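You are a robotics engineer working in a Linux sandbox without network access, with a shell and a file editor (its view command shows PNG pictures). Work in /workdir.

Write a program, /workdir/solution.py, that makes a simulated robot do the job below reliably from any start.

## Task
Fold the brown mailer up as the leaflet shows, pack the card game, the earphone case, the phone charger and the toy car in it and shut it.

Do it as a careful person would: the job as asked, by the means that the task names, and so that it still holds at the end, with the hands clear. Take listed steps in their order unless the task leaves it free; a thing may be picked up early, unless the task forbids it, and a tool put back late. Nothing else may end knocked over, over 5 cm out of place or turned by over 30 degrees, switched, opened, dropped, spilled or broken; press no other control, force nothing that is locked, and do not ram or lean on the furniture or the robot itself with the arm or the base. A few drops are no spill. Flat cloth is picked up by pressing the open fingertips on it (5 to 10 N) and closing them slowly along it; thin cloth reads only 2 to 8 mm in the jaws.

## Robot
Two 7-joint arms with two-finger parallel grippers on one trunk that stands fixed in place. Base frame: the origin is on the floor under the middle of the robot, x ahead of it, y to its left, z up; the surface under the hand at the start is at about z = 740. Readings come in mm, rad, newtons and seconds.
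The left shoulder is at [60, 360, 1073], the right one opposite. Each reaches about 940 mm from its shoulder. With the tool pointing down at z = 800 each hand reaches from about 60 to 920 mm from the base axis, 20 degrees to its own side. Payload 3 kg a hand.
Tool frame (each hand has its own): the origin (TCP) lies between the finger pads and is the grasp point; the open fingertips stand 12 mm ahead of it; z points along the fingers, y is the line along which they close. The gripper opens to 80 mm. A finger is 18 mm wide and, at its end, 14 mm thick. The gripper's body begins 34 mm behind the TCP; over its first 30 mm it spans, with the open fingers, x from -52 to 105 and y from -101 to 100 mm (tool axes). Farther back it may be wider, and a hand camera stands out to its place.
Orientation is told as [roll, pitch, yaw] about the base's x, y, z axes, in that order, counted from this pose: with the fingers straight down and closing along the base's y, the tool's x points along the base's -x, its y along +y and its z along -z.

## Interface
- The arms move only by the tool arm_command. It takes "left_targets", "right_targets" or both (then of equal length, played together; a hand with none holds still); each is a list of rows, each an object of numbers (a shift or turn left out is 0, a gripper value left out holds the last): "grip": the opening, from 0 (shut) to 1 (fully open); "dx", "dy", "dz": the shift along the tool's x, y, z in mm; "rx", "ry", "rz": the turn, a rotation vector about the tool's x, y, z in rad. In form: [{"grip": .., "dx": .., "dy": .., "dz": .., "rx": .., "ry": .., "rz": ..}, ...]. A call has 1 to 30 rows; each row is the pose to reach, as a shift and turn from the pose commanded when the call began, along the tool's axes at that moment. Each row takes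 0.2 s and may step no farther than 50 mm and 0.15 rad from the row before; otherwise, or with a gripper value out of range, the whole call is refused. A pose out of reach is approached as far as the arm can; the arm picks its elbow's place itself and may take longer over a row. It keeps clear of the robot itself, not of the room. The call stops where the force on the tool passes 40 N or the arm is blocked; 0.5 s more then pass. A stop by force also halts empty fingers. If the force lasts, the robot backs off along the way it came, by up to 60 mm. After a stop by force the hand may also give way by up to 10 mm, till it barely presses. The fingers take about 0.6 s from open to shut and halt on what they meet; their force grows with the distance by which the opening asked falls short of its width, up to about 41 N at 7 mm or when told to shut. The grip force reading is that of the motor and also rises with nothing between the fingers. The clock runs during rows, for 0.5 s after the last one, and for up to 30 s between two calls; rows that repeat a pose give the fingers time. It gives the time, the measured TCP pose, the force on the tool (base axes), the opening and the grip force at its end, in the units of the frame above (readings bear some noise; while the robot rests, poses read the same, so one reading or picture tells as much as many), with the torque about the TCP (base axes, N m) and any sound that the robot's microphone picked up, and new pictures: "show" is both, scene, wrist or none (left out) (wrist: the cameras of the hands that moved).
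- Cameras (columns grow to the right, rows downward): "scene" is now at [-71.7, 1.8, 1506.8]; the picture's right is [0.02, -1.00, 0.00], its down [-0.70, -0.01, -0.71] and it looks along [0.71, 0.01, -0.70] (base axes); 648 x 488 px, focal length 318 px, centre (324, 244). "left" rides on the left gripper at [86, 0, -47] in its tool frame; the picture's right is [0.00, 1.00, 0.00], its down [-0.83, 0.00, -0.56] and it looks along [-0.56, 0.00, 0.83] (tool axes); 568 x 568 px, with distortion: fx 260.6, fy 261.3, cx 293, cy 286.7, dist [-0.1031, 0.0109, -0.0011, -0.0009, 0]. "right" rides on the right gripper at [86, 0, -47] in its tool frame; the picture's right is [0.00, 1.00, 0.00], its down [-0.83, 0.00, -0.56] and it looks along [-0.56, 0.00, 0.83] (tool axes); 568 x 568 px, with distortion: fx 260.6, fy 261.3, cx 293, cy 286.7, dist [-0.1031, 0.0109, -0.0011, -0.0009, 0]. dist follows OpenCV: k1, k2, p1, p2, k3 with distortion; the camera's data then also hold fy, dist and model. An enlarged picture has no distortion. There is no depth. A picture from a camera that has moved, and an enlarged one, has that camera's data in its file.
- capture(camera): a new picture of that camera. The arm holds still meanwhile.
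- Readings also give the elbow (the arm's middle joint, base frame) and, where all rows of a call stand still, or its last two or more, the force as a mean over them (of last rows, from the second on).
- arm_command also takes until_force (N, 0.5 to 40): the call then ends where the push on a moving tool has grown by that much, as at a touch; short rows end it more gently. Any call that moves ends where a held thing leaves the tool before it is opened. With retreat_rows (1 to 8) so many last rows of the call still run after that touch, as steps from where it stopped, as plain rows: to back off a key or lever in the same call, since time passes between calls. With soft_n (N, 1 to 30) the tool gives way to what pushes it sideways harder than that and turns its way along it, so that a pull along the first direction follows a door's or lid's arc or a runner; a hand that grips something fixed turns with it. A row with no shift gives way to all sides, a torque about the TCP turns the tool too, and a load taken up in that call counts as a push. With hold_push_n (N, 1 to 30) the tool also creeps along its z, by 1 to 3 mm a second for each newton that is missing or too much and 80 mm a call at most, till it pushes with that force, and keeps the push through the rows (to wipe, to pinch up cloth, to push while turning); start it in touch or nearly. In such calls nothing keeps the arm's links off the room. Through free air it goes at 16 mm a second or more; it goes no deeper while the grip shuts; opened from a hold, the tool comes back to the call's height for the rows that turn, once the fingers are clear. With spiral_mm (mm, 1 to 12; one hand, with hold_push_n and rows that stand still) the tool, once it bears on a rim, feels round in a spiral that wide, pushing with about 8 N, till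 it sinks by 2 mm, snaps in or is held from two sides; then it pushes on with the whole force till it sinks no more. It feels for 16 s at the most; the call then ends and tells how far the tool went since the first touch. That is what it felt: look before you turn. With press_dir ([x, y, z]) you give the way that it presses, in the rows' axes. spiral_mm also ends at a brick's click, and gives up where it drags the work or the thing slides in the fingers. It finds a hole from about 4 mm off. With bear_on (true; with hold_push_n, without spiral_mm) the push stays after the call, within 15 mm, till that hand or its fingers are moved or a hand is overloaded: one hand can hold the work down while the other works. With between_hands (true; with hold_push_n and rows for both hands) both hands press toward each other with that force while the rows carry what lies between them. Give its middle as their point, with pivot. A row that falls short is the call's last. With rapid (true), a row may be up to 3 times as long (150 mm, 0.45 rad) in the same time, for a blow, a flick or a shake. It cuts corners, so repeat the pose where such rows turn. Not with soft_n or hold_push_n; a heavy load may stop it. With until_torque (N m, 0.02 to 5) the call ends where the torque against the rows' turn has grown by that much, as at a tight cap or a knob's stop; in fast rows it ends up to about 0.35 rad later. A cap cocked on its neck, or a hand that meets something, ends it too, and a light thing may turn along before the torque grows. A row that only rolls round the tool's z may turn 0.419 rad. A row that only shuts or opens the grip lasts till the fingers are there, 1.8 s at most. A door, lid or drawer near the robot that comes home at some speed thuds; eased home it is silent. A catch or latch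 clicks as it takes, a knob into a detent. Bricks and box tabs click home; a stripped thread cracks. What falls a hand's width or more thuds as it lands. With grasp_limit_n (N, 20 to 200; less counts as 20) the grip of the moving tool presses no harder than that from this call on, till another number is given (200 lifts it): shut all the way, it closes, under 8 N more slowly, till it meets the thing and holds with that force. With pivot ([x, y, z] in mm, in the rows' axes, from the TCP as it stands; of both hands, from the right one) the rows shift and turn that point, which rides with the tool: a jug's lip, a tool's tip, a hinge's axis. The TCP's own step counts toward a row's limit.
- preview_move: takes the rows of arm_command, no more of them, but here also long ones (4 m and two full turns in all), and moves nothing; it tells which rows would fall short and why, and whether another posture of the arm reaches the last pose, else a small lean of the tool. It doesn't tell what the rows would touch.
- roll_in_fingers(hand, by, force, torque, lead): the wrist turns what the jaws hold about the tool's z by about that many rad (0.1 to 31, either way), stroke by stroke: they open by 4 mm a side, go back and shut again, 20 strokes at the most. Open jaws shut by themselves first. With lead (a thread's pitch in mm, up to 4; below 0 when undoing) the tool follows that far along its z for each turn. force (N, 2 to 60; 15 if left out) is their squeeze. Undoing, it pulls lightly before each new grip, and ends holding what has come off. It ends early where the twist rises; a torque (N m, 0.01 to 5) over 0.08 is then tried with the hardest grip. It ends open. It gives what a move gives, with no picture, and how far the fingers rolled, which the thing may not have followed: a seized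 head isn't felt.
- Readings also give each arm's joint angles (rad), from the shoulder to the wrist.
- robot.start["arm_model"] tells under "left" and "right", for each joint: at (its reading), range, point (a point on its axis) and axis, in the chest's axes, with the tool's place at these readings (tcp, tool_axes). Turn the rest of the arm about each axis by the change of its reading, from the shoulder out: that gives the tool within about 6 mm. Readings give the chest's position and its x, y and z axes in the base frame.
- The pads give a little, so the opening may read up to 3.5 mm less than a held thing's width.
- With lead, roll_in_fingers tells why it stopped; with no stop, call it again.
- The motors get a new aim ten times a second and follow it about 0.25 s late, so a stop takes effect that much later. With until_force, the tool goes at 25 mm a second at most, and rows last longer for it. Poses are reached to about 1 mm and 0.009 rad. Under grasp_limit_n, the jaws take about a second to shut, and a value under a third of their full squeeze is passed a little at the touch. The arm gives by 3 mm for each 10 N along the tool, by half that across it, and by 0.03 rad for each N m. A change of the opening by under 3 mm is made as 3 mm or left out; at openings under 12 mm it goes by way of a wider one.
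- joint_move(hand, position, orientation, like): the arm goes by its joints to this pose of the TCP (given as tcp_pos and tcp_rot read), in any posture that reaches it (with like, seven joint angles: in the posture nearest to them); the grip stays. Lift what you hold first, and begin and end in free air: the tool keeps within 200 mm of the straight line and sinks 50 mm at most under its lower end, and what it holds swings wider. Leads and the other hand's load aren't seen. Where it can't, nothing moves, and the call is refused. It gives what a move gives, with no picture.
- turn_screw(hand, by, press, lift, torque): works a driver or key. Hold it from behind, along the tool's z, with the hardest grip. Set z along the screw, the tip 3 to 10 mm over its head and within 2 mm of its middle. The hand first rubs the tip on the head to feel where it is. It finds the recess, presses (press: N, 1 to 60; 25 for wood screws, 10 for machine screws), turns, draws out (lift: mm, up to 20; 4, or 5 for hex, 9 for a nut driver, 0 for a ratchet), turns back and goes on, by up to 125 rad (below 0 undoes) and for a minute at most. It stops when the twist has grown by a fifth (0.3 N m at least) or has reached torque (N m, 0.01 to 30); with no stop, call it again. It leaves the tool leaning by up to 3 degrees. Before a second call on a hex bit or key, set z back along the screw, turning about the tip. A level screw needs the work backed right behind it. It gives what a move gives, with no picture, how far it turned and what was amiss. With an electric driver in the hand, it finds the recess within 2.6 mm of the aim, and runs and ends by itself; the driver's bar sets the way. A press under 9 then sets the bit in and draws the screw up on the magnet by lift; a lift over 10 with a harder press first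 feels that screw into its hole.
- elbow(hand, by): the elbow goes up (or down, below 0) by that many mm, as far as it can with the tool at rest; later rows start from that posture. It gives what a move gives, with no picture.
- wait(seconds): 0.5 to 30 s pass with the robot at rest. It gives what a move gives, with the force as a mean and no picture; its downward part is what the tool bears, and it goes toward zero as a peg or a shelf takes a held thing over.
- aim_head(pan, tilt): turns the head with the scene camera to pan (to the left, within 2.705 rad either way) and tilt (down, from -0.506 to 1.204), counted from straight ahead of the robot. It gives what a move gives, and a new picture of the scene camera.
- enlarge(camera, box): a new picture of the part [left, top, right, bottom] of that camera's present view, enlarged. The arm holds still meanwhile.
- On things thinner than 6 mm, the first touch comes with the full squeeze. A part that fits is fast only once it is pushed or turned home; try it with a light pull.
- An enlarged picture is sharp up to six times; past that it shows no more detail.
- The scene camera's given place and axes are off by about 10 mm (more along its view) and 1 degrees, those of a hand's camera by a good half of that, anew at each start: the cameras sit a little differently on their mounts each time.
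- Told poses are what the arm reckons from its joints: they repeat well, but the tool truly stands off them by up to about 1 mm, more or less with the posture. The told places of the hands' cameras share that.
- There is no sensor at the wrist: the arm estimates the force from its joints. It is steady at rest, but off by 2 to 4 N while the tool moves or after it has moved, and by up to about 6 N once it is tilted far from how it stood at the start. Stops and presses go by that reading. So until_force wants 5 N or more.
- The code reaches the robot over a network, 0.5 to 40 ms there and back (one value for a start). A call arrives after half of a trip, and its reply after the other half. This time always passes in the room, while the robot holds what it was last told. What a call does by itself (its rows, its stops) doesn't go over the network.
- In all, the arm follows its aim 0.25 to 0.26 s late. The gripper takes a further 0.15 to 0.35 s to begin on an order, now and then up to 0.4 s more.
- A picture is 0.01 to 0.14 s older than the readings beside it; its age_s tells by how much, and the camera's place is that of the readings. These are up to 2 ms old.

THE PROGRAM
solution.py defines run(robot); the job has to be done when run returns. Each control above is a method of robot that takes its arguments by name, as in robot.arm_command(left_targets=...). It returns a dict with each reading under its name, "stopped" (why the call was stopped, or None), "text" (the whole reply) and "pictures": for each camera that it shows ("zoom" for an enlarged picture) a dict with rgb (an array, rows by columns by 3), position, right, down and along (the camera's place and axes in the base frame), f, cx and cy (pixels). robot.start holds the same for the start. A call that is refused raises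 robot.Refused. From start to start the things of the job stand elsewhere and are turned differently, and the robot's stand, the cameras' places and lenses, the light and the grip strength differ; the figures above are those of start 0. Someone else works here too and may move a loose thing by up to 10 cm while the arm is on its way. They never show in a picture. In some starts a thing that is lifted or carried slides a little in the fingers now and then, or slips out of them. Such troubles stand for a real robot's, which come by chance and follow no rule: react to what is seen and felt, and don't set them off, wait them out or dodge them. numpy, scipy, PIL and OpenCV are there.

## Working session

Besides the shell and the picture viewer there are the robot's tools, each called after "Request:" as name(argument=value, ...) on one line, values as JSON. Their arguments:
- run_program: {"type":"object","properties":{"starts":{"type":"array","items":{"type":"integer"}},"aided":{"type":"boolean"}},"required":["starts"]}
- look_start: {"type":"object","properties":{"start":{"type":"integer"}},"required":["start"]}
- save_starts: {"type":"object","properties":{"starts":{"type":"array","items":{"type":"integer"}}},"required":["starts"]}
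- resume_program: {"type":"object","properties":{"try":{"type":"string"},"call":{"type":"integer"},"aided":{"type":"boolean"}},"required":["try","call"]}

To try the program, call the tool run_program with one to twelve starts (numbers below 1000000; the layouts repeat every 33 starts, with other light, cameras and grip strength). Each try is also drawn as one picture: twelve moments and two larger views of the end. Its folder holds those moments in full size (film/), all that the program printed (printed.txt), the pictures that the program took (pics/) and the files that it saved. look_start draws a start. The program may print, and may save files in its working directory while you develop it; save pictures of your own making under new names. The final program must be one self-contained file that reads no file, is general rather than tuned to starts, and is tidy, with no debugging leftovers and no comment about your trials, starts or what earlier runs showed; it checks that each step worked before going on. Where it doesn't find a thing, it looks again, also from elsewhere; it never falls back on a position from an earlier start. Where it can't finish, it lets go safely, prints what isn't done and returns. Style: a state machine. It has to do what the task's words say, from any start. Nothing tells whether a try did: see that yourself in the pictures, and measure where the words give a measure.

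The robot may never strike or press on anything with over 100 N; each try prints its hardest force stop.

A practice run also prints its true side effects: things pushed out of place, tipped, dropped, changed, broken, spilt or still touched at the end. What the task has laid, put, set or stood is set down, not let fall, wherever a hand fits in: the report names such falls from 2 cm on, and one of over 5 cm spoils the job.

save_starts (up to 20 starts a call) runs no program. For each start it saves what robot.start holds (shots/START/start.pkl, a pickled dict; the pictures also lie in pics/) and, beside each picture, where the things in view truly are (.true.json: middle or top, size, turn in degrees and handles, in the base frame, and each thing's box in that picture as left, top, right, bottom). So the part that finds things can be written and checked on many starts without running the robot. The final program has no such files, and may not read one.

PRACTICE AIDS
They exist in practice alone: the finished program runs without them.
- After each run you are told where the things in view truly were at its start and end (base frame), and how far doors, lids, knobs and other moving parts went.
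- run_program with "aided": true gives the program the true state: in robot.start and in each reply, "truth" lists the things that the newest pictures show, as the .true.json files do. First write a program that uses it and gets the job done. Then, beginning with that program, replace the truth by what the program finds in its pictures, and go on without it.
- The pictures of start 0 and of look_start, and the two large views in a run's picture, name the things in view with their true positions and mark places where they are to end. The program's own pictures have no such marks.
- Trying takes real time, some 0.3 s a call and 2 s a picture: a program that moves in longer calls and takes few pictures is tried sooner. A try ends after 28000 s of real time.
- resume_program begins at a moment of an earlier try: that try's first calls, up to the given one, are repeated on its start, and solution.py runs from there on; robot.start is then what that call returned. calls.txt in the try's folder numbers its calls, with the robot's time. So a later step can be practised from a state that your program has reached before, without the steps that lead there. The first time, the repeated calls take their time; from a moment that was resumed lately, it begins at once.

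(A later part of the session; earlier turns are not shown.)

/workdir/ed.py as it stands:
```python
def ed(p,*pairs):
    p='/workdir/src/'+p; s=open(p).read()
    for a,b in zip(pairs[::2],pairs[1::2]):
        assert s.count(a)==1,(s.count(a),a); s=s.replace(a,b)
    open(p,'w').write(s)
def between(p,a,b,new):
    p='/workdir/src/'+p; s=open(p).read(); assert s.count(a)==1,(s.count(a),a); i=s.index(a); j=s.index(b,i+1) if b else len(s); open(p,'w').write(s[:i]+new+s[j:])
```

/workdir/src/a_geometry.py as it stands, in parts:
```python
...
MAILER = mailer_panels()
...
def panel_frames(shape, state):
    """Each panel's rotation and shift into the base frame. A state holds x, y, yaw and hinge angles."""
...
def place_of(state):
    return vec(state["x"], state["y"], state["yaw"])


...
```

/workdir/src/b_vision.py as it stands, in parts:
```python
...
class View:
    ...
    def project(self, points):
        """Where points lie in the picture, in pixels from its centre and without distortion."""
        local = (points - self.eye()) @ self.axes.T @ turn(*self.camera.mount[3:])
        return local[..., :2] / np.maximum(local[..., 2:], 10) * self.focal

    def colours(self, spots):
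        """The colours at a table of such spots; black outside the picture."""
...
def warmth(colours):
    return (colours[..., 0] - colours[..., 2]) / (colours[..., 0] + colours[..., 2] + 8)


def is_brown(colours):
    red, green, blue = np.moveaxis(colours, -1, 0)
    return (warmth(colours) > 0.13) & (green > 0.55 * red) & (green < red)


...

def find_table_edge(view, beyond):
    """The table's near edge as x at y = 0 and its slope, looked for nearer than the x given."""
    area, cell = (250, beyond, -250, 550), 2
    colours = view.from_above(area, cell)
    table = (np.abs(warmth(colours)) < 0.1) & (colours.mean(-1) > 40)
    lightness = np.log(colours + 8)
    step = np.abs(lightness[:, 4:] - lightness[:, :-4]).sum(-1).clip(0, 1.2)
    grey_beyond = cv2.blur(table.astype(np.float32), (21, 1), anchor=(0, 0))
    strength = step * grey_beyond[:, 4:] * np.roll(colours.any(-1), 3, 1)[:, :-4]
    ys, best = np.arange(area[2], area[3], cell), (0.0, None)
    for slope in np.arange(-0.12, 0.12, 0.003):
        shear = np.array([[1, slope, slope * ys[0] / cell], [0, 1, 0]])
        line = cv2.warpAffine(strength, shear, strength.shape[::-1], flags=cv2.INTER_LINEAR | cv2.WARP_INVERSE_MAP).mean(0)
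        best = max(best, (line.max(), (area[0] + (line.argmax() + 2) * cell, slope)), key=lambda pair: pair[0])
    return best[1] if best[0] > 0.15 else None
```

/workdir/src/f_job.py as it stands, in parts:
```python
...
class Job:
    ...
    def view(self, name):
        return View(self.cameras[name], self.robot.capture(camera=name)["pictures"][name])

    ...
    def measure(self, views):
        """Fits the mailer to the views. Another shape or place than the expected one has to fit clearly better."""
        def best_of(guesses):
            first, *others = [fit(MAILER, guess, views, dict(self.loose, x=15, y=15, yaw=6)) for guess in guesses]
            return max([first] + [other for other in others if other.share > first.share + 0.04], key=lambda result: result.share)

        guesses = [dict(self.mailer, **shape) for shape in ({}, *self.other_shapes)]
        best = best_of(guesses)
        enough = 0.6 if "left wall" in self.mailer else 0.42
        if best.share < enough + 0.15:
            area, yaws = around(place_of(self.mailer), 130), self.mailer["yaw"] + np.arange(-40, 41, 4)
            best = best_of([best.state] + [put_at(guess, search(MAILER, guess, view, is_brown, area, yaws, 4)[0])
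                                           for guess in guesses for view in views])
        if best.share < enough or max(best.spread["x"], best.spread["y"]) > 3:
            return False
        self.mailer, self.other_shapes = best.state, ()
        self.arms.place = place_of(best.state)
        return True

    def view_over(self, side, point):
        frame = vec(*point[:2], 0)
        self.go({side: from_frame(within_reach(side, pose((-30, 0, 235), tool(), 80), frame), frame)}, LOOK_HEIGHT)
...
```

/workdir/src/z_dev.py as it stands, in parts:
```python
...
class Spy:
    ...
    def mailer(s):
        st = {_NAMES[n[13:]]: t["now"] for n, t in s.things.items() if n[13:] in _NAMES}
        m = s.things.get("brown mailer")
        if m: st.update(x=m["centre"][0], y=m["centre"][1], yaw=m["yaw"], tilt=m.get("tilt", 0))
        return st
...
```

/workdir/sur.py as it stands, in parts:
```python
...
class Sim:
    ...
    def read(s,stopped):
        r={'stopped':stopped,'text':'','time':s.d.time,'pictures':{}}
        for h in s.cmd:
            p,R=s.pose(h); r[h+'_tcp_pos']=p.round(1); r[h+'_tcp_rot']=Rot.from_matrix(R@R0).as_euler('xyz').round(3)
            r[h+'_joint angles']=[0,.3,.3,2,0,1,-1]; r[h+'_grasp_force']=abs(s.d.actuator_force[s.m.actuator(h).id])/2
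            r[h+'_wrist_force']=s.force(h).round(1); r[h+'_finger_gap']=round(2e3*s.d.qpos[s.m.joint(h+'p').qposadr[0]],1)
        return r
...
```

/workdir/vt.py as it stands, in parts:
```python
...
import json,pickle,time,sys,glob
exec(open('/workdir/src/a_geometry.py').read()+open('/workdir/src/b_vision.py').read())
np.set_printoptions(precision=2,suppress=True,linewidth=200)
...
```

```bash
cd /workdir && cat src/d_moves.py src/e_plan.py
```

```text
# ---------------------------------------------------------------- sliding the flat blank

def drag_tip(side, yaw, lean, aside=100):
    """Shut fingers that bear on the blank with one corner. Both hands are abreast when the blank has the yaw given."""
    across = turn(z=-yaw)
    axes = across @ tool(180 - 90 * side, lean)
    return pose(vec(15, 30, 0.3) + across @ vec(0, -aside * side, 0), axes, 0, (0, 14 * np.sign(-axes[2, 1]), 12))


def drag_blank(arms, tips, route):
    arms.move({side: [shifted(tip, z=z) for z in (70, 9, 0)] for side, tip in tips.items()}, step=(45, 30, 5))
    arms.follow(tips, route, step=14)
    arms.move({side: [shifted(arms.here(side), z=z) for z in (12, 70)] for side in tips}, step=(10, 40))


# ---------------------------------------------------------------- front and back wall
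# A crease springs back by about half, so every flap is bent well past the angle at which it is to stay.
# These two folds are made with the blank's left part over the table's edge, where a finger gets under it.

def front_push(angle):
    """Shut fingers under the front wall's edge, and from 60 degrees on against its outer face."""
    c, s = cos_sin(angle)
    lean = np.interp(angle, (100, 170), (30, 28))
    axes = tool(90, np.interp(angle, (40, 80), (-8, 0)), -lean)
    if angle <= 60:
        return pose((-70, -48.5 - 58 * c - 1.5 * s, -12.4 + 58 * s - 1.5 * c), axes, 0, FAR_EDGE)
    r = np.interp(angle, (60, 120, 180), (42, 46, 47))
    rise = max(0, 18 * cos_sin(angle + lean - 180)[1])
    return pose((-70, -56.5 - r * c - 1.5 * s, 1.5 + r * s - 1.5 * c + rise), axes, 0, FAR_EDGE)


def fold_front(arms, most=147):
    def hold(z):
        return pose((30, 7, z), tool(270, 0, 26), 50, CAMERA_EDGE)

    def finger(y, z):
        return pose((-70, y, z), tool(90, -8, -30), 0, FAR_EDGE)

    arms.move({LEFT: [hold(90), hold(45), hold(9), hold(5), hold(-5)],
               RIGHT: [finger(-130, 100), finger(-128, 55), finger(-126, 10), finger(-122, -8), finger(-112, -21)]},
              step=(40, 40, 20, 10, 6))
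    angles = (0, 10, 20, 30, 40, 50, 60, 75, 90, 105, 120, 135, most)
    arms.move({RIGHT: [finger(-106.5, -21)] + [front_push(angle) for angle in angles]}, step=12)
    arms.wait(6)
    arms.move({RIGHT: [front_push(angle) for angle in (140, 120, 100, 80)] + [finger(-110, 75)]}, step=20)
    arms.move({LEFT: [hold(20), shifted(hold(80), y=90)], RIGHT: [finger(-112, 85), finger(-150, 130)]}, step=(10, 40))


def back_finger(y, z, lean, x=-62):
    return pose((x, y, z), tool(270, np.interp(x, (-60, -30), (-9, 0)), lean), 0, FAR_EDGE)


def back_push(angle, x=-62, lean=None):
    """Shut fingers under the back wall's top crease, and from 40 degrees on against its outer face."""
    c, s = cos_sin(angle)
    lean = lean or np.interp(angle, (15, 45, 90), (57, 62, 55))
    if angle <= 40:
        return back_finger(49.5 + 58 * c + 1.5 * s, -5.5 + 58 * s - 1.5 * c, lean, x)
    r = np.interp(angle, (40, 90, 150), (47, 45, 47))
    return back_finger(56.5 + r * c + 1.5 * s, 1.5 + r * s - 1.5 * c, lean, x)


def fold_back(arms, most=162):
    """The left hand lifts the lid by its far end, slides down it to the back wall and pushes that over.

    The lid is raised steeply first, so that the tuck flap's edge passes the hand's body.
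    """
    def hold(y, z, lean=24):
        return pose((45, y, z), tool(90, 0, -lean), 50, CAMERA_EDGE)

    arms.move({RIGHT: [hold(-40, 95), hold(5, 80), hold(-5, 30), hold(-18, 9), hold(-18, 5), hold(-18, -6)],
               LEFT: [back_finger(y, z, 30) for y, z in ((270, 120), (290, 75), (290, 45), (289, 10), (285, -8), (275, -21))]},
              step=(40, 40, 40, 20, 10, 6))
    arms.move({LEFT: [back_finger(*row) for row in (
        (268, -21, 30), (266, 5, 30), (260, 45, 30), (244, 88, 40), (218, 122, 52), (182, 145, 61), (145, 160, 66),
        (112, 160, 66), (106, 110, 66), (112, 75, 63), (120, 40, 58), (117, 10, 57))]}, step=[25] * 11 + [12])
    arms.move({LEFT: [back_push(angle) for angle in (15, 28, 40, 52, 65, 80)]}, step=14)
    arms.move({LEFT: [back_push(*row) for row in ((92, -60, 49), (105, -50, 42), (118, -30, 39), (128, -6, 38), (136, -8, 37))],
               RIGHT: [hold(-18, -6, lean) for lean in (25, 26, 27, 28, 29)]}, step=12)
    arms.move({LEFT: [back_push(angle, -8, 36) for angle in (138, 141, 144, 146)],
               RIGHT: [hold(*row) for row in ((-16, 10, 29), (-10, 30, 30), (-8, 55, 32), (-4, 80, 35), (0, 88, 36),
                                              (-50, 80, 36), (-120, 80, 36), (-190, 110, 25))]},
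              step=(14, 14, 14, 14, 14, 40, 40, 40))
    arms.move({LEFT: [back_push(angle, -8, lean) for angle, lean in ((148, 31), (153, 26), (158, 22), (most, 18))]}, step=1)
    arms.wait(10)
    arms.move({LEFT: [back_push(angle, -8, lean) for angle, lean in ((155, 22), (140, 30), (120, 37), (100, 38), (80, 38))]
               + [back_finger(115, 40, 38, -8), back_finger(215, 70, 38, -8)]}, step=25)


# ---------------------------------------------------------------- holding and carrying the box

Grip = namedtuple("Grip", "side x lean opening")


def on_front_wall(grip, angle=90.0, above=0.0, gap=0):
    """Jaws astride the front wall, x from its middle, with the hand leaning out to its own side."""
    c, s = cos_sin(angle)
    x, r = grip.x + above * np.tan(np.radians(grip.lean)), 41 + above
    return sided(grip.side, (x, -56.5 - r * c, 1.5 + r * s), 180, grip.lean, angle - 90, gap)


def take_box(arms, grip, angle=90.0):
    way = [on_front_wall(grip, angle, above, grip.opening) for above in (90, 40, 0)]
    way += [on_front_wall(grip, angle)] * 3 + [on_front_wall(grip)]
    arms.move({grip.side: way}, step=(45, 40, 20, 10, 10, 10, 10))


def leave_box(arms, grip):
    wide = arms.here(grip.side, min(grip.opening, 30))
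    arms.move({grip.side: [wide, wide, wide, drawn_back(wide, 65)]}, step=25)


def carry_box(arms, grip, route):
    """Takes the held box along a route of places, just off the table."""
    arms.follow({grip.side: shifted(arms.here(grip.side, 0), z=4)}, route, step=[12] + [30] * (len(route) - 1))
    arms.move({grip.side: [shifted(arms.here(grip.side, 0), z=-4)]})


# ---------------------------------------------------------------- ears and side walls

def front_ear_push(side, angle, clear=0.0):
    c, s = cos_sin(angle)
    r, d = np.interp(angle, (0, 40, 150), (44, 39, 38)), np.interp(angle, (0, 90, 165), (14, 13, 12)) + clear
    yaw, out = (np.interp(angle, (0, 120), values) for values in ((150, 138), (20, 8)))
    return sided(side, (90 + r * c + d * s, -56.5 + r * s - d * c, 32), yaw, out, 0, 0)


def back_ear_push(side, angle, clear=0.0):
    c, s = cos_sin(angle)
    d, r, z, yaw, out, back = (np.interp(angle, (15, 60, 140), values) for values in (
        (19, 14, 10), (44, 39, 38), (28, 33, 34), (180, 152, 110), (34, 26, 7), (-22, -12, -13)))
    return sided(side, (90 + r * c + (d + clear) * s, 60 - r * s + (d + clear) * c, z), yaw, out, back, 0)


def fold_front_ear(arms, side):
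    arms.move({side: [sided(side, (150, -90, 100), 150, 20, 0, 0), front_ear_push(side, 0, 18)]})
    arms.move({side: [front_ear_push(side, angle) for angle in (0, 20, 40, 60, 80, 100, 120, 140, 155, 166)]}, step=14)
    arms.move({side: [shifted(front_ear_push(side, 155, 2), z=45)]}, step=30)


def ear_pinch(side, y, z, gap):
    return sided(side, (91, y, z), 90, 0, -5, gap)


def fold_back_ear(arms, side, angle):
    """Gets behind the back ear, which stands at the angle given, pushes it round onto its wall and then pinches it."""
    x, y = vec(78, 84) + 53 * cos_sin(-min(angle, -20))
    arms.move({side: [sided(side, (150, 10, 85), 165, 30, -10, 0)]
               + [sided(side, at, 180, 34, -22, 0) for at in ((180, 75, 50), (170, y + 3, 32), (x, y, 28))]}, step=30)
    arms.move({side: [back_ear_push(side, angle) for angle in (-20, 0, 20, 40, 60, 80, 100, 120, 140, 155, 170, 180)]}, step=14)
    arms.move({side: [shifted(back_ear_push(side, 165, 2), z=45)] + [ear_pinch(side, 25, 88, 44)] * 2
               + [ear_pinch(side, 36, 40, gap) for gap in (44, 0, 0, 0, 0)]}, step=25)


def draw_back_wall_in(arms, side):
    arms.move({side: [swung(ear_pinch(side, 36, 40, 0), vec(0, 56.5, 1.5), x=angle) for angle in (6, 12, 16, 20)]}, until_force=12)


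def leave_ear(arms, side):
    wide = arms.here(side, 30)
    arms.move({side: [wide, wide, wide, shifted(wide, z=70)]}, step=25)


def on_inner_wall(wall, folds, r):
    """The point (x, z) of the inner wall's outer face, r from its crease, given the wall's and the two top folds' angles."""
    return (vec(93.3, 1.5) + 58 * cos_sin(wall) + 7 * cos_sin(wall + folds / 2)
            + r * cos_sin(wall + folds) + 1.5 * cos_sin(wall + folds - 90))


def side_finger(side, at, lean, gap, corner):
    """The inner finger at a point (x, z): its pad for corner 0, its back for corner 14."""
    return sided(side, (at[0], -5, at[1]), 90, lean, -7, gap, (0, gap / 2 + corner, 12))


def roll_side(arms, side):
    """The holding hand tips the box so that a finger gets under the side's end. That finger rolls it up and over."""
    grip = arms.here(-side, 0)

    def tipped(angle):
        return swung(grip, vec(-93 * side, 0, 0), y=-angle * side)

    def finger(*at):
        return side_finger(side, at, 22, 0, 14)

    arms.move({side: [finger(232, 90), finger(232, 40), finger(228, 22), finger(219, 15), finger(207, 15)],
               -side: [grip, tipped(6.5)]}, step=(40, 40, 12, 12, 12))
    way = [finger(207, 22)] + [finger(*on_inner_wall(*angles, 57) - (5, 9)) for angles in ((16, 13), (24, 20))]
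    way += [side_finger(side, on_inner_wall(wall, folds, r), lean, gap, corner) for wall, folds, r, lean, gap, corner in (
        (34, 28, 47, 25, 10, 14), (45, 36, 47, 25, 25, 14), (58, 48, 47, 25, 40, 14), (70, 60, 47, 25, 55, 14),
        (82, 72, 46, 25, 62, 12), (90, 85, 45, 25, 62, 6), (90, 100, 44, 22, 60, 0))]
    arms.move({side: way, -side: [tipped(5), grip]}, step=12)
    way = []
    for folds, lean in ((115, 14), (130, 5), (145, -4), (158, -10)):
        at = on_inner_wall(90, folds, 42)
        way.append(side_finger(side, at, lean, (98.5 - at[0]) / cos_sin(lean)[0] + 1, 0))
    way += [sided(side, (x, -5, 25), 90, lean, -7, gap) for x, lean, gap in (
        (88, -7, 19), (89, -4, 14), (90.5, -1, 9), (90.5, 0, 4), (90.5, 0, 4), (90.5, 0, 4))]
    arms.move({side: way}, step=[8] * 4 + [3] * 6)


def latch_side(arms, side, reach=115):
    """The inner finger pushes the inner wall out and down till its tabs meet their slots."""
    def jaws(x, z):
        return sided(side, (x, -28, z), 90, 0, 0, 30)

    arms.move({side: [arms.here(side, 30), jaws(92, 27), jaws(reach, 27), jaws(reach, 20), jaws(reach, 10), jaws(reach, 10),
                      jaws(95, 12), jaws(89.8, 27)]}, step=(10, 20, 5, 3, 3, 3, 6, 10))


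def leave_side(arms, side):
    arms.move({side: [sided(side, (89.8, -20, 100), 90, 0, 0, 30)]})


# ---------------------------------------------------------------- packing

# An item's x is where it belongs in the box. Its place and floor tell where it lies, or is to lie, its
# score how surely it was seen there, and its lean how the hand stands over it.
Item = namedtuple("Item", "name looks_like length width height bevel grip_depth x place floor score lean",
                  defaults=[None, 0, 0, (0, 0)])
ITEMS = (Item("card game", is_green, 68, 45, 17, 0, 10, -34),
         Item("earphone case", blackness, 58, 44, 20, 4.5, 12, 33),
         Item("phone charger", whiteness, 46, 36, 20, 2.5, 15, 33),
         Item("toy car", is_red, 70, 30, 19, 4, 15, -34))


def on_item(item, above=0.0, slack=10):
    """Jaws astride the item, in its own frame."""
    at = (0, 0, item.floor + item.height - item.grip_depth)
    return drawn_back(pose(at, tool(0, *item.lean), item.width + slack), above)


def pick_item(arms, side, item):
    grip = on_item(item)
    for slack in (10, 34):
        arms.move({side: [on_item(item, 45, slack)] * 2}, step=14)
        arms.move({side: [opened(grip, None)]}, step=8, until_force=9)
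        short = arms.here(side).position[2] - grip.position[2]
        if short < item.grip_depth - 2:
            break
    else:
        raise StepFailed(f"a finger came down on the {item.name} or its neighbour")
    if short > 2:
        arms.move({side: [arms.here(side, item.width + 2)] * 2})
        arms.move({side: [opened(grip, None)]}, step=8, until_force=9)
    arms.move({side: [arms.here(side, 0)]}, grasp_limit_n=25)
    carry_item(arms, side, item, [shifted(arms.here(side), z=z) for z in (15, 35)], (8, 20))


def carry_item(arms, side, item, way, step):
    stopped = arms.gap(side) > 12 and arms.move({side: way}, step, may_stop=True)
    if arms.gap(side) <= 12:
        raise StepFailed(f"the {item.name} is not between the fingers")
    if stopped:
        arms.move({side: way[-stopped:]}, 8)


def slide_item(arms, side, item, axes, shift):
    """Presses the lowest edge of the shut fingers on the item's top and slides it, in its own frame."""
    edge = np.clip(-100 * axes[2, :2], -1, 1) * (9, 14)
    top = pose((*4 * shift / np.linalg.norm(shift), item.floor + item.height), axes, 0, (*edge, 12))
    arms.move({side: [shifted(drawn_back(top, 100), z=120), drawn_back(top, 100), drawn_back(top, 30)]}, step=(45, 40, 14))
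    arms.move({side: [drawn_back(top, -3)]}, step=5, until_force=6)
    touch = arms.here(side, 0)
    arms.move({side: [touch] + [shifted(touch, *shift)] * 2}, step=4, hold_push_n=5)
    arms.move({side: [drawn_back(arms.here(side), distance) for distance in (10, 100)]}, step=(8, 30))


def resting_height(packed, x, half_width):
    """Packed holds the span in x and the top of all that lies in the box."""
    return max([3.0] + [top for left, right, top in packed if left < x + half_width and x - half_width < right])


def with_free_place(item, packed):
    """The item with the place where it comes to lie low, as near to its usual one as may be."""
    options = [item._replace(x=x, floor=resting_height(packed, x, item.width / 2 + 2)) for x in range(-40, 41)]
    return min(options, key=lambda option: option.floor + abs(option.x - item.x) / 5)


def in_box(item, above):
    """The held item over its place. For the lower layer the hand leans so that it clears the side wall."""
    lean = -6 * np.sign(item.x) if item.floor < 10 and abs(item.x) > 20 else 0
    return pose((item.x, 2, item.floor + item.height / 2 + above), tool(90, lean, item.lean[0]), None,
                (0, 0, 12 - item.grip_depth + item.height / 2))


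def round_the_lid(far, first, last, lean=0.0):
    """The way from a point beside the box to its open top, in front of the lid and its wing, between two heights."""
    x, y = far[:2]
    points = [(x, y)]
    if y > -10:
        points += [(240, y)] * bool(x < 240) + [(max(0.8 * x, 240), -10)]
    points += [(min(x, 200), min(0.5 * y, -10))]
    return [pose((*point, z), tool(90, 0, lean)) for point, z in zip(points, np.linspace(first, last, len(points)))]


def put_item(arms, side, item):
    """Sets the held item down in the box. Tells whether it stayed between the fingers until then."""
    start = arms.here(side).position
    way = round_the_lid(start, start[2] + 10, 82 + item.height - item.grip_depth, item.lean[0])
    carry_item(arms, side, item, way + [in_box(item, 84 - item.floor)], 35)
    arms.move({side: [in_box(item, -2)]}, step=5, until_force=7)
    if arms.here(side).position[2] - in_box(item, 0).position[2] > 30:
        raise StepFailed(f"the {item.name} met something above its place")
    held, wide = arms.gap(side) > 12, arms.here(side, arms.gap(side) + 9)
    arms.move({side: [wide, wide, wide, drawn_back(wide, 25), in_box(item, 110 - item.floor)]}, step=(10, 10, 10, 12, 30))
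    return held


# ---------------------------------------------------------------- wings, tuck flap and lid
# The lid's slope is 0 when it is shut and 90 when it stands upright.

LID_HINGE = vec(0, 56.5, 59.4)


def rising(slope):
    c, s = cos_sin(slope)
    return vec(0, -c, s)


def with_lid(p, slope):
    """A pose that is given for the upright lid, taken along to another slope."""
    return swung(p, LID_HINGE, x=90 - slope)


def wing_fork(side, angle, slope, gap, r=31, up=70):
    astride = sided(side, LID_HINGE + (82 + r, 0, up), 180, 25, 0, gap)
    return with_lid(swung(astride, LID_HINGE + (82 * side, 0, 0), z=-side * angle), slope)


def on_wing(angle, r):
    """The point of a wing's outer face r from its crease: its x, and how far in front of the lid."""
    c, s = cos_sin(angle)
    return vec(82 + r * c + 1.5 * s, r * s - 1.5 * c)


def wing_jaws(side, x, ahead, gap, slope, up=70):
    """Jaws across the lid's side edge, told by the front pad's upper corner."""
    out = np.interp(x, (84, 130), (69, 45))
    return with_lid(sided(side, LID_HINGE + (x, -ahead, up), 180, out, 0, gap, (-9, gap / 2, 12)), slope)


def wing_push(side, angle, slope, clear=0.0):
    """Shut fingers against the wing's free edge, and past the square against its outer face."""
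    x, ahead = on_wing(angle, 49) - (0, 3) if angle <= 90 else on_wing(angle, 32) + (0, 14)
    return wing_jaws(side, x + clear, ahead, 0, slope)


def wing_grasp(side, angle, slope, clear=0.0):
    """The front finger's tip on the wing's outer face, while the rear finger comes up behind the lid."""
    x, ahead = on_wing(angle, 38) - (0, 14) if angle <= 90 else on_wing(angle, np.interp(angle, (90, 150), (24, 33)))
    return wing_jaws(side, x + clear, ahead, ahead + np.interp(angle, (105, 135), (20, 2)), slope)


def wing_clamp(side, slope, up=70):
    return opened(wing_jaws(side, 52, 4.5, 6, slope, up), 0)


def fork_wings(arms, slope):
    """Both hands take the flat wings loosely between their jaws and twist them forward."""
    def both(make, rows, step):
        arms.move({side: [make(side, *row) for row in rows] for side in HAND}, step=step)

    both(sided, [((200, 50, 190), 180, 25, 10, 50)], 45)
    both(wing_fork, [(0, slope, 50, 85, 85), (0, slope, 50)], (40, 25))
    both(wing_fork, [(angle, slope, 6) for angle in (0, 0, 0, 0, 7, 14, 21, 28, 35, 42, 49, 55)], 40)
    both(wing_fork, [(42, slope - 3, 6), (30, slope - 3, 20), (22, slope - 3, 36), (15, slope - 3, 36, 80, 75)], 20)


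def swing_wings(arms, contact, wings, most, slope):
    """The hands come in from the sides and take each wing from its present angle to the one given."""
    arms.move({side: [contact(side, angle, slope, clear) for clear in (55, 55, 55, 30, 12)]
               + [contact(side, between, slope) for between in np.linspace(angle, most, 13)]
               for side, angle in wings.items()}, step=[45] * 3 + [20, 12] + [8] * 13)


def push_wings(arms, wings, slope):
    swing_wings(arms, wing_push, wings, 112, slope)
    arms.wait(2)
    arms.move({side: [wing_push(side, angle, slope, clear) for angle, clear in ((100, 0), (85, 0), (70, 0), (55, 2), (55, 45))]
               for side in wings}, step=[10] * 4 + [25])


def clamp_wings(arms, wings, slope):
    """Folds the wings flat on the lid between the jaws."""
    swing_wings(arms, wing_grasp, wings, 162, slope)
    arms.move({side: [wing_clamp(side, slope)] * 4 for side in wings})


def leave_wings(arms, sides, slope):
    rows = (52, 12, 20), (55, 24, 36), (60, 40, 52), (62, 56, 68), (62, 56, 68), (105, 56, 68)
    arms.move({side: [wing_jaws(side, *row, slope) for row in rows] + [wing_jaws(side, 145, 50, 62, slope, 85)]
               for side in sides}, step=(6, 6, 8, 8, 8, 20, 30))


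def across_lid(lean, out=24):
    return turn(x=-lean) @ tool(180, out)


def on_tuck(angle, slope, r):
    return LID_HINGE + 110 * rising(slope) + r * rising(slope - angle) + 1.5 * rising(slope - angle + 90)


def tuck_push(angle, slope, lean, r, corner):
    """The front finger on the tuck flap: its pad for corner 0, its back for corner 14."""
    return pose(on_tuck(angle, slope, r), across_lid(lean), 38, (9, 19 + corner, 12))


def straddle(angle, slope, lean):
    """Jaws over the lid's front crease, with one fingertip on the tuck flap and one on the lid."""
    normal = rising(slope + 90)
    rear = on_tuck(angle, slope, 0) - LID_HINGE + 38 * rising(180 + lean)
    return tuck_push(angle, slope, lean, (1.5 - rear @ normal) / (rising(slope - angle) @ normal), 0)


def lid_push(slope, r, lean, gap, above=0.0):
    return pose(LID_HINGE + r * rising(slope) + (1.5 + above) * rising(slope + 90), across_lid(lean), gap, (9, -gap / 2, 12))


def backstop(y, z):
    """Open fingers behind the back wall."""
    return pose((0, y, z), turn(y=-15) @ tool(270, 0, 28), 70, FAR_EDGE)


def fold_tuck(arms, slope):
    """Both hands stand the lid upright. The right one then bends the tuck flap over, while the left one holds the lid."""
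    arms.move({side: [wing_clamp(side, between, 68.5) for between in np.linspace(slope, 90, 5)] for side in HAND}, step=5)
    arms.wait(3)
    leave_wings(arms, [RIGHT], 90)
    first = tuck_push(0, 90, 5, 43, 14)
    arms.move({RIGHT: [pose((140, 80, 215), across_lid(5, 40), 38), pose((80, 105, 235), across_lid(5), 38),
                       shifted(first, y=14, z=22), shifted(first, y=10)]}, step=(40, 40, 30, 15))
    way = [tuck_push(angle, 90, *row) for angle, *row in (
        (0, 5, 43, 14), (15, 7, 43, 14), (30, 9, 44, 14), (45, 11, 45, 14), (60, 13, 46, 14), (76, 15, 47, 14), (95, 17, 37, 0))]
    arms.move({RIGHT: way + [straddle(108, 90, 18), straddle(112, 90, 18)]}, step=7)
    leave_wings(arms, [LEFT], 90)


def lower_lid(arms):
    """The right hand takes the lid down and leads the tuck flap in; the left one keeps the box from sliding."""
    arms.move({RIGHT: [straddle(112, *row) for row in ((82, 13), (74, 7), (66, 1), (58, -6), (50, -13), (44, -19))]}, step=8)
    arms.move({LEFT: [pose((-170, 110, 150), tool(350, -25, 15), 70), pose((-130, 105, 100), tool(300, -18, 20), 70),
                      shifted(backstop(80, 50), x=-25), backstop(72, 39), backstop(58, 39)]}, step=(40, 40, 40, 25, 8))
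    way = [straddle(*row) for row in ((116, 40, -22), (120, 35, -24), (122, 30, -24), (121, 26, -24), (117, 22, -24))]
    way += [lid_push(slope, r, -24, gap) for slope, r, gap in ((20, 73, 46), (17, 72, 56), (13, 71, 64), (8, 70, 64))]
    arms.move({RIGHT: way + [lid_push(0, 69, -20, 64), lid_push(0, 69, -20, 64, -5)]}, step=[5] * 10 + [3])
    arms.move({RIGHT: [lid_push(0, 69, -20, 64, above) for above in (10, 90)],
               LEFT: [backstop(70, 48), shifted(backstop(85, 110), x=-70)]}, step=(8, 30))


def press_lid(arms):
    arms.move({RIGHT: [lid_push(0, 80, -20, 64, above) for above in (110, 45, 10, -4, -4, 10, 90)]}, step=(45, 30, 8, 3, 3, 8, 30))


# ---------------------------------------------------------------- where to work

HAND_CORNERS = np.array([(x, y, z) for x in (-21, 21) for y in (-100, -50, 50, 100) for z in (-34, -90)]
                        + [(x, y, 12) for x in (-9, 9) for y in (-14, 14)] + [(105, 0, -50), (-53, 0, -45)], float)
TRAY_TOP = 32.0


class Rehearsal:
    """Stands in for the arms and notes the poses of some steps without moving anything."""

    def __init__(self, *steps):
        self.poses = {side: [] for side in HAND}
        for step, *arguments in steps:
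            step(self, *arguments)

    def move(self, ways, **_):
        for side, way in ways.items():
            self.poses[side] += way

    def here(self, side, gap=None):
        return opened(self.poses[side][-1], gap)

    def wait(self, seconds):
        pass


def overreach(side, poses, places):
    """For each place of the frame, by how much the farthest pose lies beyond the arm's easy reach."""
    places = np.asarray(places, float).reshape(-1, 3)
    c, s = cos_sin(places[:, 2])
    x, y = (SHOULDER[side][:2] - places[:, :2]).T
    shoulders = np.stack([c * x + s * y, c * y - s * x, np.full(len(c), SHOULDER[side][2])], 1)
    wrists, fingers = np.array([(drawn_back(p, 210).position, p.axes[:, 2]) for p in poses]).swapaxes(0, 1)
    offsets = shoulders[:, None] - wrists
    along = (offsets * fingers).sum(-1)
    aside = np.sqrt(np.maximum((offsets ** 2).sum(-1) - along ** 2, 0))
    return np.hypot(along, aside - 88).max(1) - 700


def within_reach(side, p, place):
    """The pose, drawn toward its shoulder as far as is needed to reach it."""
    toward = into_frame(SHOULDER[side], place) - p.position[:2]
    for _ in range(3):
        p = shifted(p, *max(overreach(side, [p], place)[0] + 10, 0) * toward / np.linalg.norm(toward))
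    return p


def is_in_box(item, box):
    return distance_outside(item.place, box, (187, 113)) < 5


def beside_box(item, box):
    """The side of the box on which the item lies, or 0 if it is not near."""
    x, y = into_frame(item.place, box)
    return np.sign(x) * (abs(x) < 210 and abs(y) < 130)


def reached_for(side, item, tray, box):
    """The item as the hand comes to it, leaning away from a box nearby, or toward its shoulder as far as it takes."""
    place = item.place + (0, 0, 180 * (into_frame(SHOULDER[side], item.place)[0] > 0))
    item = item._replace(place=place, floor=TRAY_FLOOR * (distance_outside(place, tray, TRAY_SIZE) < 0))
    if beside_box(item, box):
        return item._replace(lean=13 * beside_box(item, box) * cos_sin(box[2] - place[2]))
    toward = into_frame(SHOULDER[side], place)
    for angle in range(0, 41, 4):
        item = item._replace(lean=np.clip(angle * toward / np.linalg.norm(toward), (-20, -13), (20, 13)))
        if overreach(side, [on_item(item)], place)[0] <= 0:
            break
    return item


def slide_for_room(item, others, tray, box):
    """Which item to slide, and by what shift, so that the fingers have room beside the first. The shift may be nil."""
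    def outline(place, length, width):
        return onto_table(along_outline(rectangle(-length, length, -width, width) / 2, 2)[0], place)

    def room(points, things):
        """The distance to the tray's rim, to the box and to each of the things."""
        return np.min([np.abs(distance_outside(points, tray, TRAY_SIZE)) - 1, distance_outside(points, box, (218, 140))]
                      + [distance_outside(points, thing.place, (thing.length, thing.width)) for thing in things], -1)

    fingers = outline(item.place, 18, item.width + 38)
    at_first = room(fingers, others)
    if at_first.min() > 0:
        return item, vec(0, 0)
    shifts = combinations(range(-48, 49, 4), range(-48, 49, 4))[:, None]
    options = []
    for number, thing in enumerate([item] + others):
        body, rest = outline(thing.place, thing.length, thing.width), [each for each in [item] + others if each is not thing]
        on_the_way = room(body + np.multiply.outer((0.3, 0.6, 1), shifts), rest)
        pushing = (np.minimum(room(body, rest), 2)[:, None, None] - on_the_way).clip(0).sum((0, 1))
        if thing is item:
            gained = room(fingers + shifts, others)
        else:
            gained = np.repeat(at_first[:, None], len(shifts), 1)
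            gained[number + 1] = room(fingers - shifts, [thing])[2]
        cost = (4 - gained).clip(0).sum(0) + pushing + np.linalg.norm(shifts[:, 0], axis=1) / 20
        options.append((cost.min(), thing, shifts[cost.argmin(), 0]))
    return min(options, key=lambda option: option[0])[1:]


def low_points(state, poses):
    """Where the mailer and the hands come low enough to meet the tray."""
    points = np.vstack(placed(MAILER, put_at(state, (0, 0, 0)), "points")) - (0, 0, TABLE_Z)
    points = np.vstack([points] + [p.position + HAND_CORNERS @ p.axes.T for way in poses.values() for p in way])
    points = points[points[:, 2] < TRAY_TOP, :2]
    return points[np.unique(np.round(points / 16), axis=0, return_index=True)[1]]


def trouble(places, points, poses, tray):
    """For each place, how much too near the tray and how much out of reach the work would be."""
    clearance = distance_outside(onto_table(points, places), tray, TRAY_SIZE).min(-1)
    return (22 - clearance).clip(0) + sum(overreach(side, way, places).clip(0) for side, way in poses.items() if way)


def combinations(*ranges):
    return np.stack(np.meshgrid(*ranges), -1).reshape(-1, len(ranges)).astype(float)


def choose_station(state, poses, tray, places, ideal, keep_free=np.zeros((0, 2))):
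    """Of the places, the one nearest to the ideal where the hands can work. Staying put is worth something."""
    cost = (trouble(places, np.vstack([low_points(state, poses), keep_free]), poses, tray) / 4) ** 2
    cost += (((places - ideal) / (40, 150, 12)) ** 2).sum(1)
    cost += 3 * (places != place_of(state)).any(1)
    return places[cost.argmin()]


def choose_route(state, poses, tray, goal, edge):
    """A bent line of places from the mailer's to the goal, as short as tray, reach and edge allow, and its cost."""
    start, points = place_of(state), low_points(state, poses)
    change = vec(*(goal - start)[:2], wrap(goal[2] - start[2]))
    parts = np.linspace(0, 1, 13)[1:, None]
    bends = combinations(range(-80, 81, 20), range(-60, 181, 20), [0])
    routes = start + parts * change + np.sin(np.pi * parts) * bends[:, None]
    cost = (trouble(routes.reshape(-1, 3), points, poses, tray).reshape(len(routes), -1) ** 2).mean(1)
    cost += ((edge + 25 - routes[..., 0].min(1)).clip(0)) ** 2 + np.linalg.norm(bends, axis=1) / 10
    return routes[cost.argmin()], cost.min()
```

```bash
cd /workdir && python - <<'EOF'
from ed import *
ed('b_vision.py', '''def find_table_edge(view, beyond):''', '''def lid_angle(state, views):
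    """The angle at which the lowered lid's outer face looks the same in two views, or None."""
    x, y = np.meshgrid(np.arange(-78, 78, 2.0), np.arange(118, 221, 2.0))

    def likeness(angle):
        axes, shift = panel_frames(MAILER, dict(state, lid=angle))["lid"]
        face = np.stack([x, y, 0 * x], -1) @ axes.T + shift
        blues = [cv2.GaussianBlur(view.colours(view.project(face))[..., 2], (0, 0), 1.5) for view in views]
        return cv2.matchTemplate(*blues, cv2.TM_CCOEFF_NORMED).item()

    best = max(range(56, 100), key=likeness)
    return best if likeness(best) > 0.85 else None


def find_table_edge(view, beyond):''')
ed('f_job.py', '''        self.arms.place = place_of(best.state)
        return True
''', '''        self.arms.place = place_of(best.state)
        if self.mailer.get("tuck", 0) > 40 and (angle := lid_angle(self.mailer, views)):
            self.mailer.update(lid=angle, tuck=90 if angle > 80 else 55)
        return True
''')
EOF
cat mk.py; sed -n 1,60p mock.py | cut -c1-200
```

```text
"""mk.py final | mk.py [stop=state] [override=0] [resume=RUN:CALL] -> solution.py"""
import sys,glob,time
src=''.join(open(f).read() for f in sorted(glob.glob('/workdir/src/[a-f]_*.py')))
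if sys.argv[1:]!=['final']:
    src+=open('/workdir/src/z_dev.py').read()
    for a in sys.argv[1:]:
        k,v=a.split('=')
        if k=='resume':
            from mv import moves
            R={}
            for one in v.split(','):
                run,call=one.split(':'); l=[l.split() for l in open(f'/workdir/runs/{run}/states.txt') if l.split()[0]==call][-1]
                m=[m for m in moves(run) if m['n']<=int(call)][-1]; R[tuple(m['left']['p'].tolist()+m['right']['p'].tolist())]=(int(call),l[2])
            src+=f'DEV["resume"]={R!r}\n'
        else: src+=f'DEV["{k}"]={int(v) if v.isdigit() else repr(v)}\n'
open('/workdir/solution.py','w').write(src); compile(src,'s','exec'); print(len(src.splitlines()),'lines',time.ctime())
"""the stand-in with cameras, tray and items: python mock.py LAYOUT [stop]"""
import sys,os,pickle,numpy as np,cv2,sur,ik
from sur import Rot,D
LAY=pickle.load(open('/workdir/lay.pkl','rb'))
for L in LAY: L['edge']=min((428,478,528),key=lambda e:abs(e-L['edge']))
sur.ITEMS['phone charger']=((46,36,20),.03,'.95 .95 .95'); sur.ITEMS['earphone case']=((56,44,20),.03,'.15 .15 .15')
LONG={'F':'front wall','B':'back wall','lid':'lid','tuck':'tuck flap'}
for k,n in (('L','left'),('R','right')): LONG.update({k+'o':n+' outer wall',k+'t':n+' wall top',k+'i':n+' inner wall',k+'Fe':n+' front ear',k+'Be':n+' back ear',k+'w':n+' lid wing'})
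class Mock(sur.Sim):
    def __init__(s,i,**kw):
        L=LAY[i]; x,y,w=L['tray']; xml=getattr(sur,'xml0',sur.xml); sur.xml0=xml
        tray=f'<body name="tray" pos="{x/1e3} {y/1e3} .74" euler="0 0 {w}">'+''.join(f'<geom name="tray{k}" type="box" pos="{p}" size="{z}" rgba=".8 .58 .3 1"/>' for k,(p,z) in enumerate((('0 0 .0025'
        sur.xml=lambda P:xml(P).replace('</worldbody>',tray+'</worldbody>').replace('.5 .56 .56 1','.55 .55 .55 1')
        kw.setdefault('pose',tuple(L['m'])); kw.setdefault('items',{n:(p[0],p[1],745.2+sur.ITEMS[n][0][2]/2,p[2]) for n,p in L['items'].items()})
        super().__init__(edge=L['edge'],mup=1.1,**kw); r=np.random.default_rng(i); s.err={c:(r.normal(0,3,3),Rot.from_rotvec(r.normal(0,.3*D,3)).as_matrix()) for c in ('left','right','scene')}
        s.pan,s.tilt=.1,.8; s.start.update({'head pan, tilt':[.1,.8],'truth':[]}); s.nl=len(s.latched); s.pics=[]; s.hook=None
    def arm_command(s,**k):
        if s.hook: s.hook(s,k)
        r=super().arm_command(**k)
        if len(s.latched)>s.nl: r['text']='heard: click, click'; s.nl=len(s.latched)
        if r['stopped']: r['text']='stopped in row %d: '%s.row+{'force':'the force passed its limit','touch':'touch','slip':'the held thing left the tool'}[r['stopped']]
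        return r
    slips={}
    def trip(s,rows):
        for n,x in list(s.slips.items()):
            p,_=s.pose(n); q,R=s.pose(); loc=(p-q)@R
            if p[2]>780 and abs(loc[0])<x:
                del s.slips[n]; b=s.m.body(n); s.d.qpos[s.m.jnt_qposadr[b.jntadr[0]]+2]-=.016; s.tick(s.cmd,15); return 'slip'
    def aim_head(s,pan,tilt): s.pan,s.tilt=pan,tilt; return s.capture('scene')
    def enlarge(s,camera,box):
        bad={k:v for k,v in s.touch.items() if v>1 and ('.' in k.split('>')[1] or 'tray' in k or k.split('.')[1][:3] not in('pad','tip','fin'))}
        if bad: open('log.txt','a').write('      touch '+' '.join('%s:%.0f'%kv for kv in bad.items())+'\n')
        s.touch={}; s.snap('%.0f'%s.d.time,az=-60,el=35,dist=800); return dict(s.read(None),truth=s.things())
    def things(s):
        q=s.truth(); out=[dict(name='brown mailer',centre=[q['x'],q['y'],q['z']],yaw=q['yaw'],tilt=q['tilt'])]+[dict(name='brown mailer '+LONG[k],now=v) for k,v in q['ang'].items()]
        for n in s.P['items']: p,R=s.pose(n); out.append(dict(name=n,centre=p.round(1).tolist(),yaw=round(np.arctan2(R[1,0],R[0,0])/D),tilt=round(np.arccos(np.clip(R[2,2],-1,1))/D)))
        return out
    def capture(s,camera):
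        if camera=='scene':
            o=np.array([-71.7,1.8,1506.8]); A=(Rot.from_euler('ZY',[s.pan,s.tilt]).as_matrix()@np.array([[0,-1,0],[0,0,-1],[1,0,0.]]).T).T; W,H,f=648,488,318
        else:
            p,R=s.pose(camera); o=p+R@[86,0,-47]; A=np.array([[0,1,0],[-.829,0,-.559],[-.559,0,.829]])@R.T; W,H,f=568,568,260
        e,E=s.err[camera]; ot=(o+e@A)/1e3; At=E@A; im=np.full((H*2,W*2,3),(62,56,52),np.uint8); polys=[]
        for g,(pts,eq) in enumerate(s.hulls()):
            name=s.m.geom(g).name; Rg=s.d.geom_xmat[g].reshape(3,3); P=pts@Rg.T+s.d.geom_xpos[g]
            if name=='table':
                x0,x1,y0,y1=P[:,0].min(),P[:,0].max(),-.5,1.1
                for x in np.arange(x0,x1,.05):
                    for y in np.arange(y0,y1,.05): polys.append((-1e3,np.array([[x+a,y+b,.74] for a in (0,.0505) for b in (0,.0505)]),(135,135,135)))
            elif not name.startswith(camera+'.'):
                hand='.' in name; inside=name in sur.ITEMS and (abs((s.pose(name)[0]-s.pose()[0])@s.pose()[1])[:2]<(85,56)).all()
                polys.append((P[:,2].mean()+(.02 if inside else 0)+hand*.1-(.02 if name.startswith('tray') else 0),P,tuple(map(float,s.m.geom_rgba[g][:3]*225))))
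        for _,P,c in sorted(polys,key=lambda t:t[0]):
            q=(P-ot)@At.T
            if q[:,2].min()>.02: cv2.fillConvexPoly(im,cv2.convexHull(np.int32(((q[:,:2]/q[:,2:]*f+(W/2,H/2))*2-.5)*16)),c,shift=4)
        im=cv2.resize(im,(W,H),interpolation=cv2.INTER_AREA); s.pics.append(im)
        return dict(s.read(None),truth=s.things(),pictures={camera:dict(rgb=im,position=o,right=A[0],down=A[1],along=A[2],f=f,cx=W/2,cy=H/2)})
def margins(s):
    out=[]
    for t,cmd in s.track[::3]:
```

```bash
cd /workdir && python - <<'EOF'
from ed import *
ed('b_vision.py', '''        return cv2.matchTemplate(*blues, cv2.TM_CCOEFF_NORMED).item()
''', '''        a, b = (blue - blue.mean() for blue in blues)
        return (a * b).sum() / (np.linalg.norm(a) * np.linalg.norm(b) + 1)
''')
EOF
python mk.py final && python - <<'EOF'
import ast,re
src=open('/workdir/solution.py').read(); t=ast.parse(src)
names=set()
for n in ast.walk(t):
    if isinstance(n,(ast.FunctionDef,ast.ClassDef)): names.add(n.name)
for n in t.body:
    if isinstance(n,ast.Assign):
        for x in ast.walk(n.targets[0]):
            if isinstance(x,ast.Name): names.add(x.id)
    if isinstance(n,(ast.Import,ast.ImportFrom)):
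        for a in n.names: names.add(a.asname or a.name)
print('unused',[n for n in names if len(re.findall(r'\b'+n+r'\b',src))<2])
for f in ast.walk(t):
    if isinstance(f,ast.FunctionDef):
        st={x.id for x in ast.walk(f) if isinstance(x,ast.Name) and isinstance(x.ctx,ast.Store)}|{a.arg for a in f.args.args}
        ld={x.id for x in ast.walk(f) if isinstance(x,ast.Name) and isinstance(x.ctx,ast.Load)}
        if st-ld-{'_','self'}: print(f.name,st-ld-{'_','self'})
print(max(map(len,src.splitlines())),sum(len(l)>125 for l in src.splitlines()))
EOF
mkdir -p /tmp/mk && (OMP_NUM_THREADS=1 timeout 560 python mock.py 9 2>&1 | tail -8 | cut -c1-200)
```

```text
1717 lines Sun Jan  3 21:09:29 2027
unused []
is_brown {'blue'}
wait {'seconds'}
134 14
SHUT 4 #213 t343
    clamp_wings #216 t350 g3/3 back=88 front=85 Lwi=180 lid=-13 Rwi=180 x=565 y=96 yaw=-89
    fold_tuck #223 t367 g62/38 back=88 front=85 Lwi=104 lid=5 Rwi=102 tuck=110 x=565 y=96 yaw=-89
    lower_lid #228 t381 g70/64 front=85 Lwi=104 lid=92 Rwi=102 tuck=87 x=567 y=95 yaw=-89
    look #233 t386 ok 0.96 cpu0.4 front=85 Lwi=104 lid=92 Rwi=102 tuck=87 x=567 y=95 yaw=-89 | ERR -0.2 -0.0 -0.0 Linwa=8 Lto=-8 Rinwa=8 Rto=-8
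PRESS 4 #233 t386

IK []
```

```bash
cd /workdir && python - <<'EOF'
from ed import *
ed('b_vision.py', '''    red, green, blue = np.moveaxis(colours, -1, 0)
    return (warmth(colours) > 0.13)''', '''    red, green, _ = np.moveaxis(colours, -1, 0)
    return (warmth(colours) > 0.13)''')
EOF
python mk.py final && cp -r src src_050 && cp solution.py solution_050.py
```

```text
1717 lines Sun Jan  3 21:11:19 2027
```

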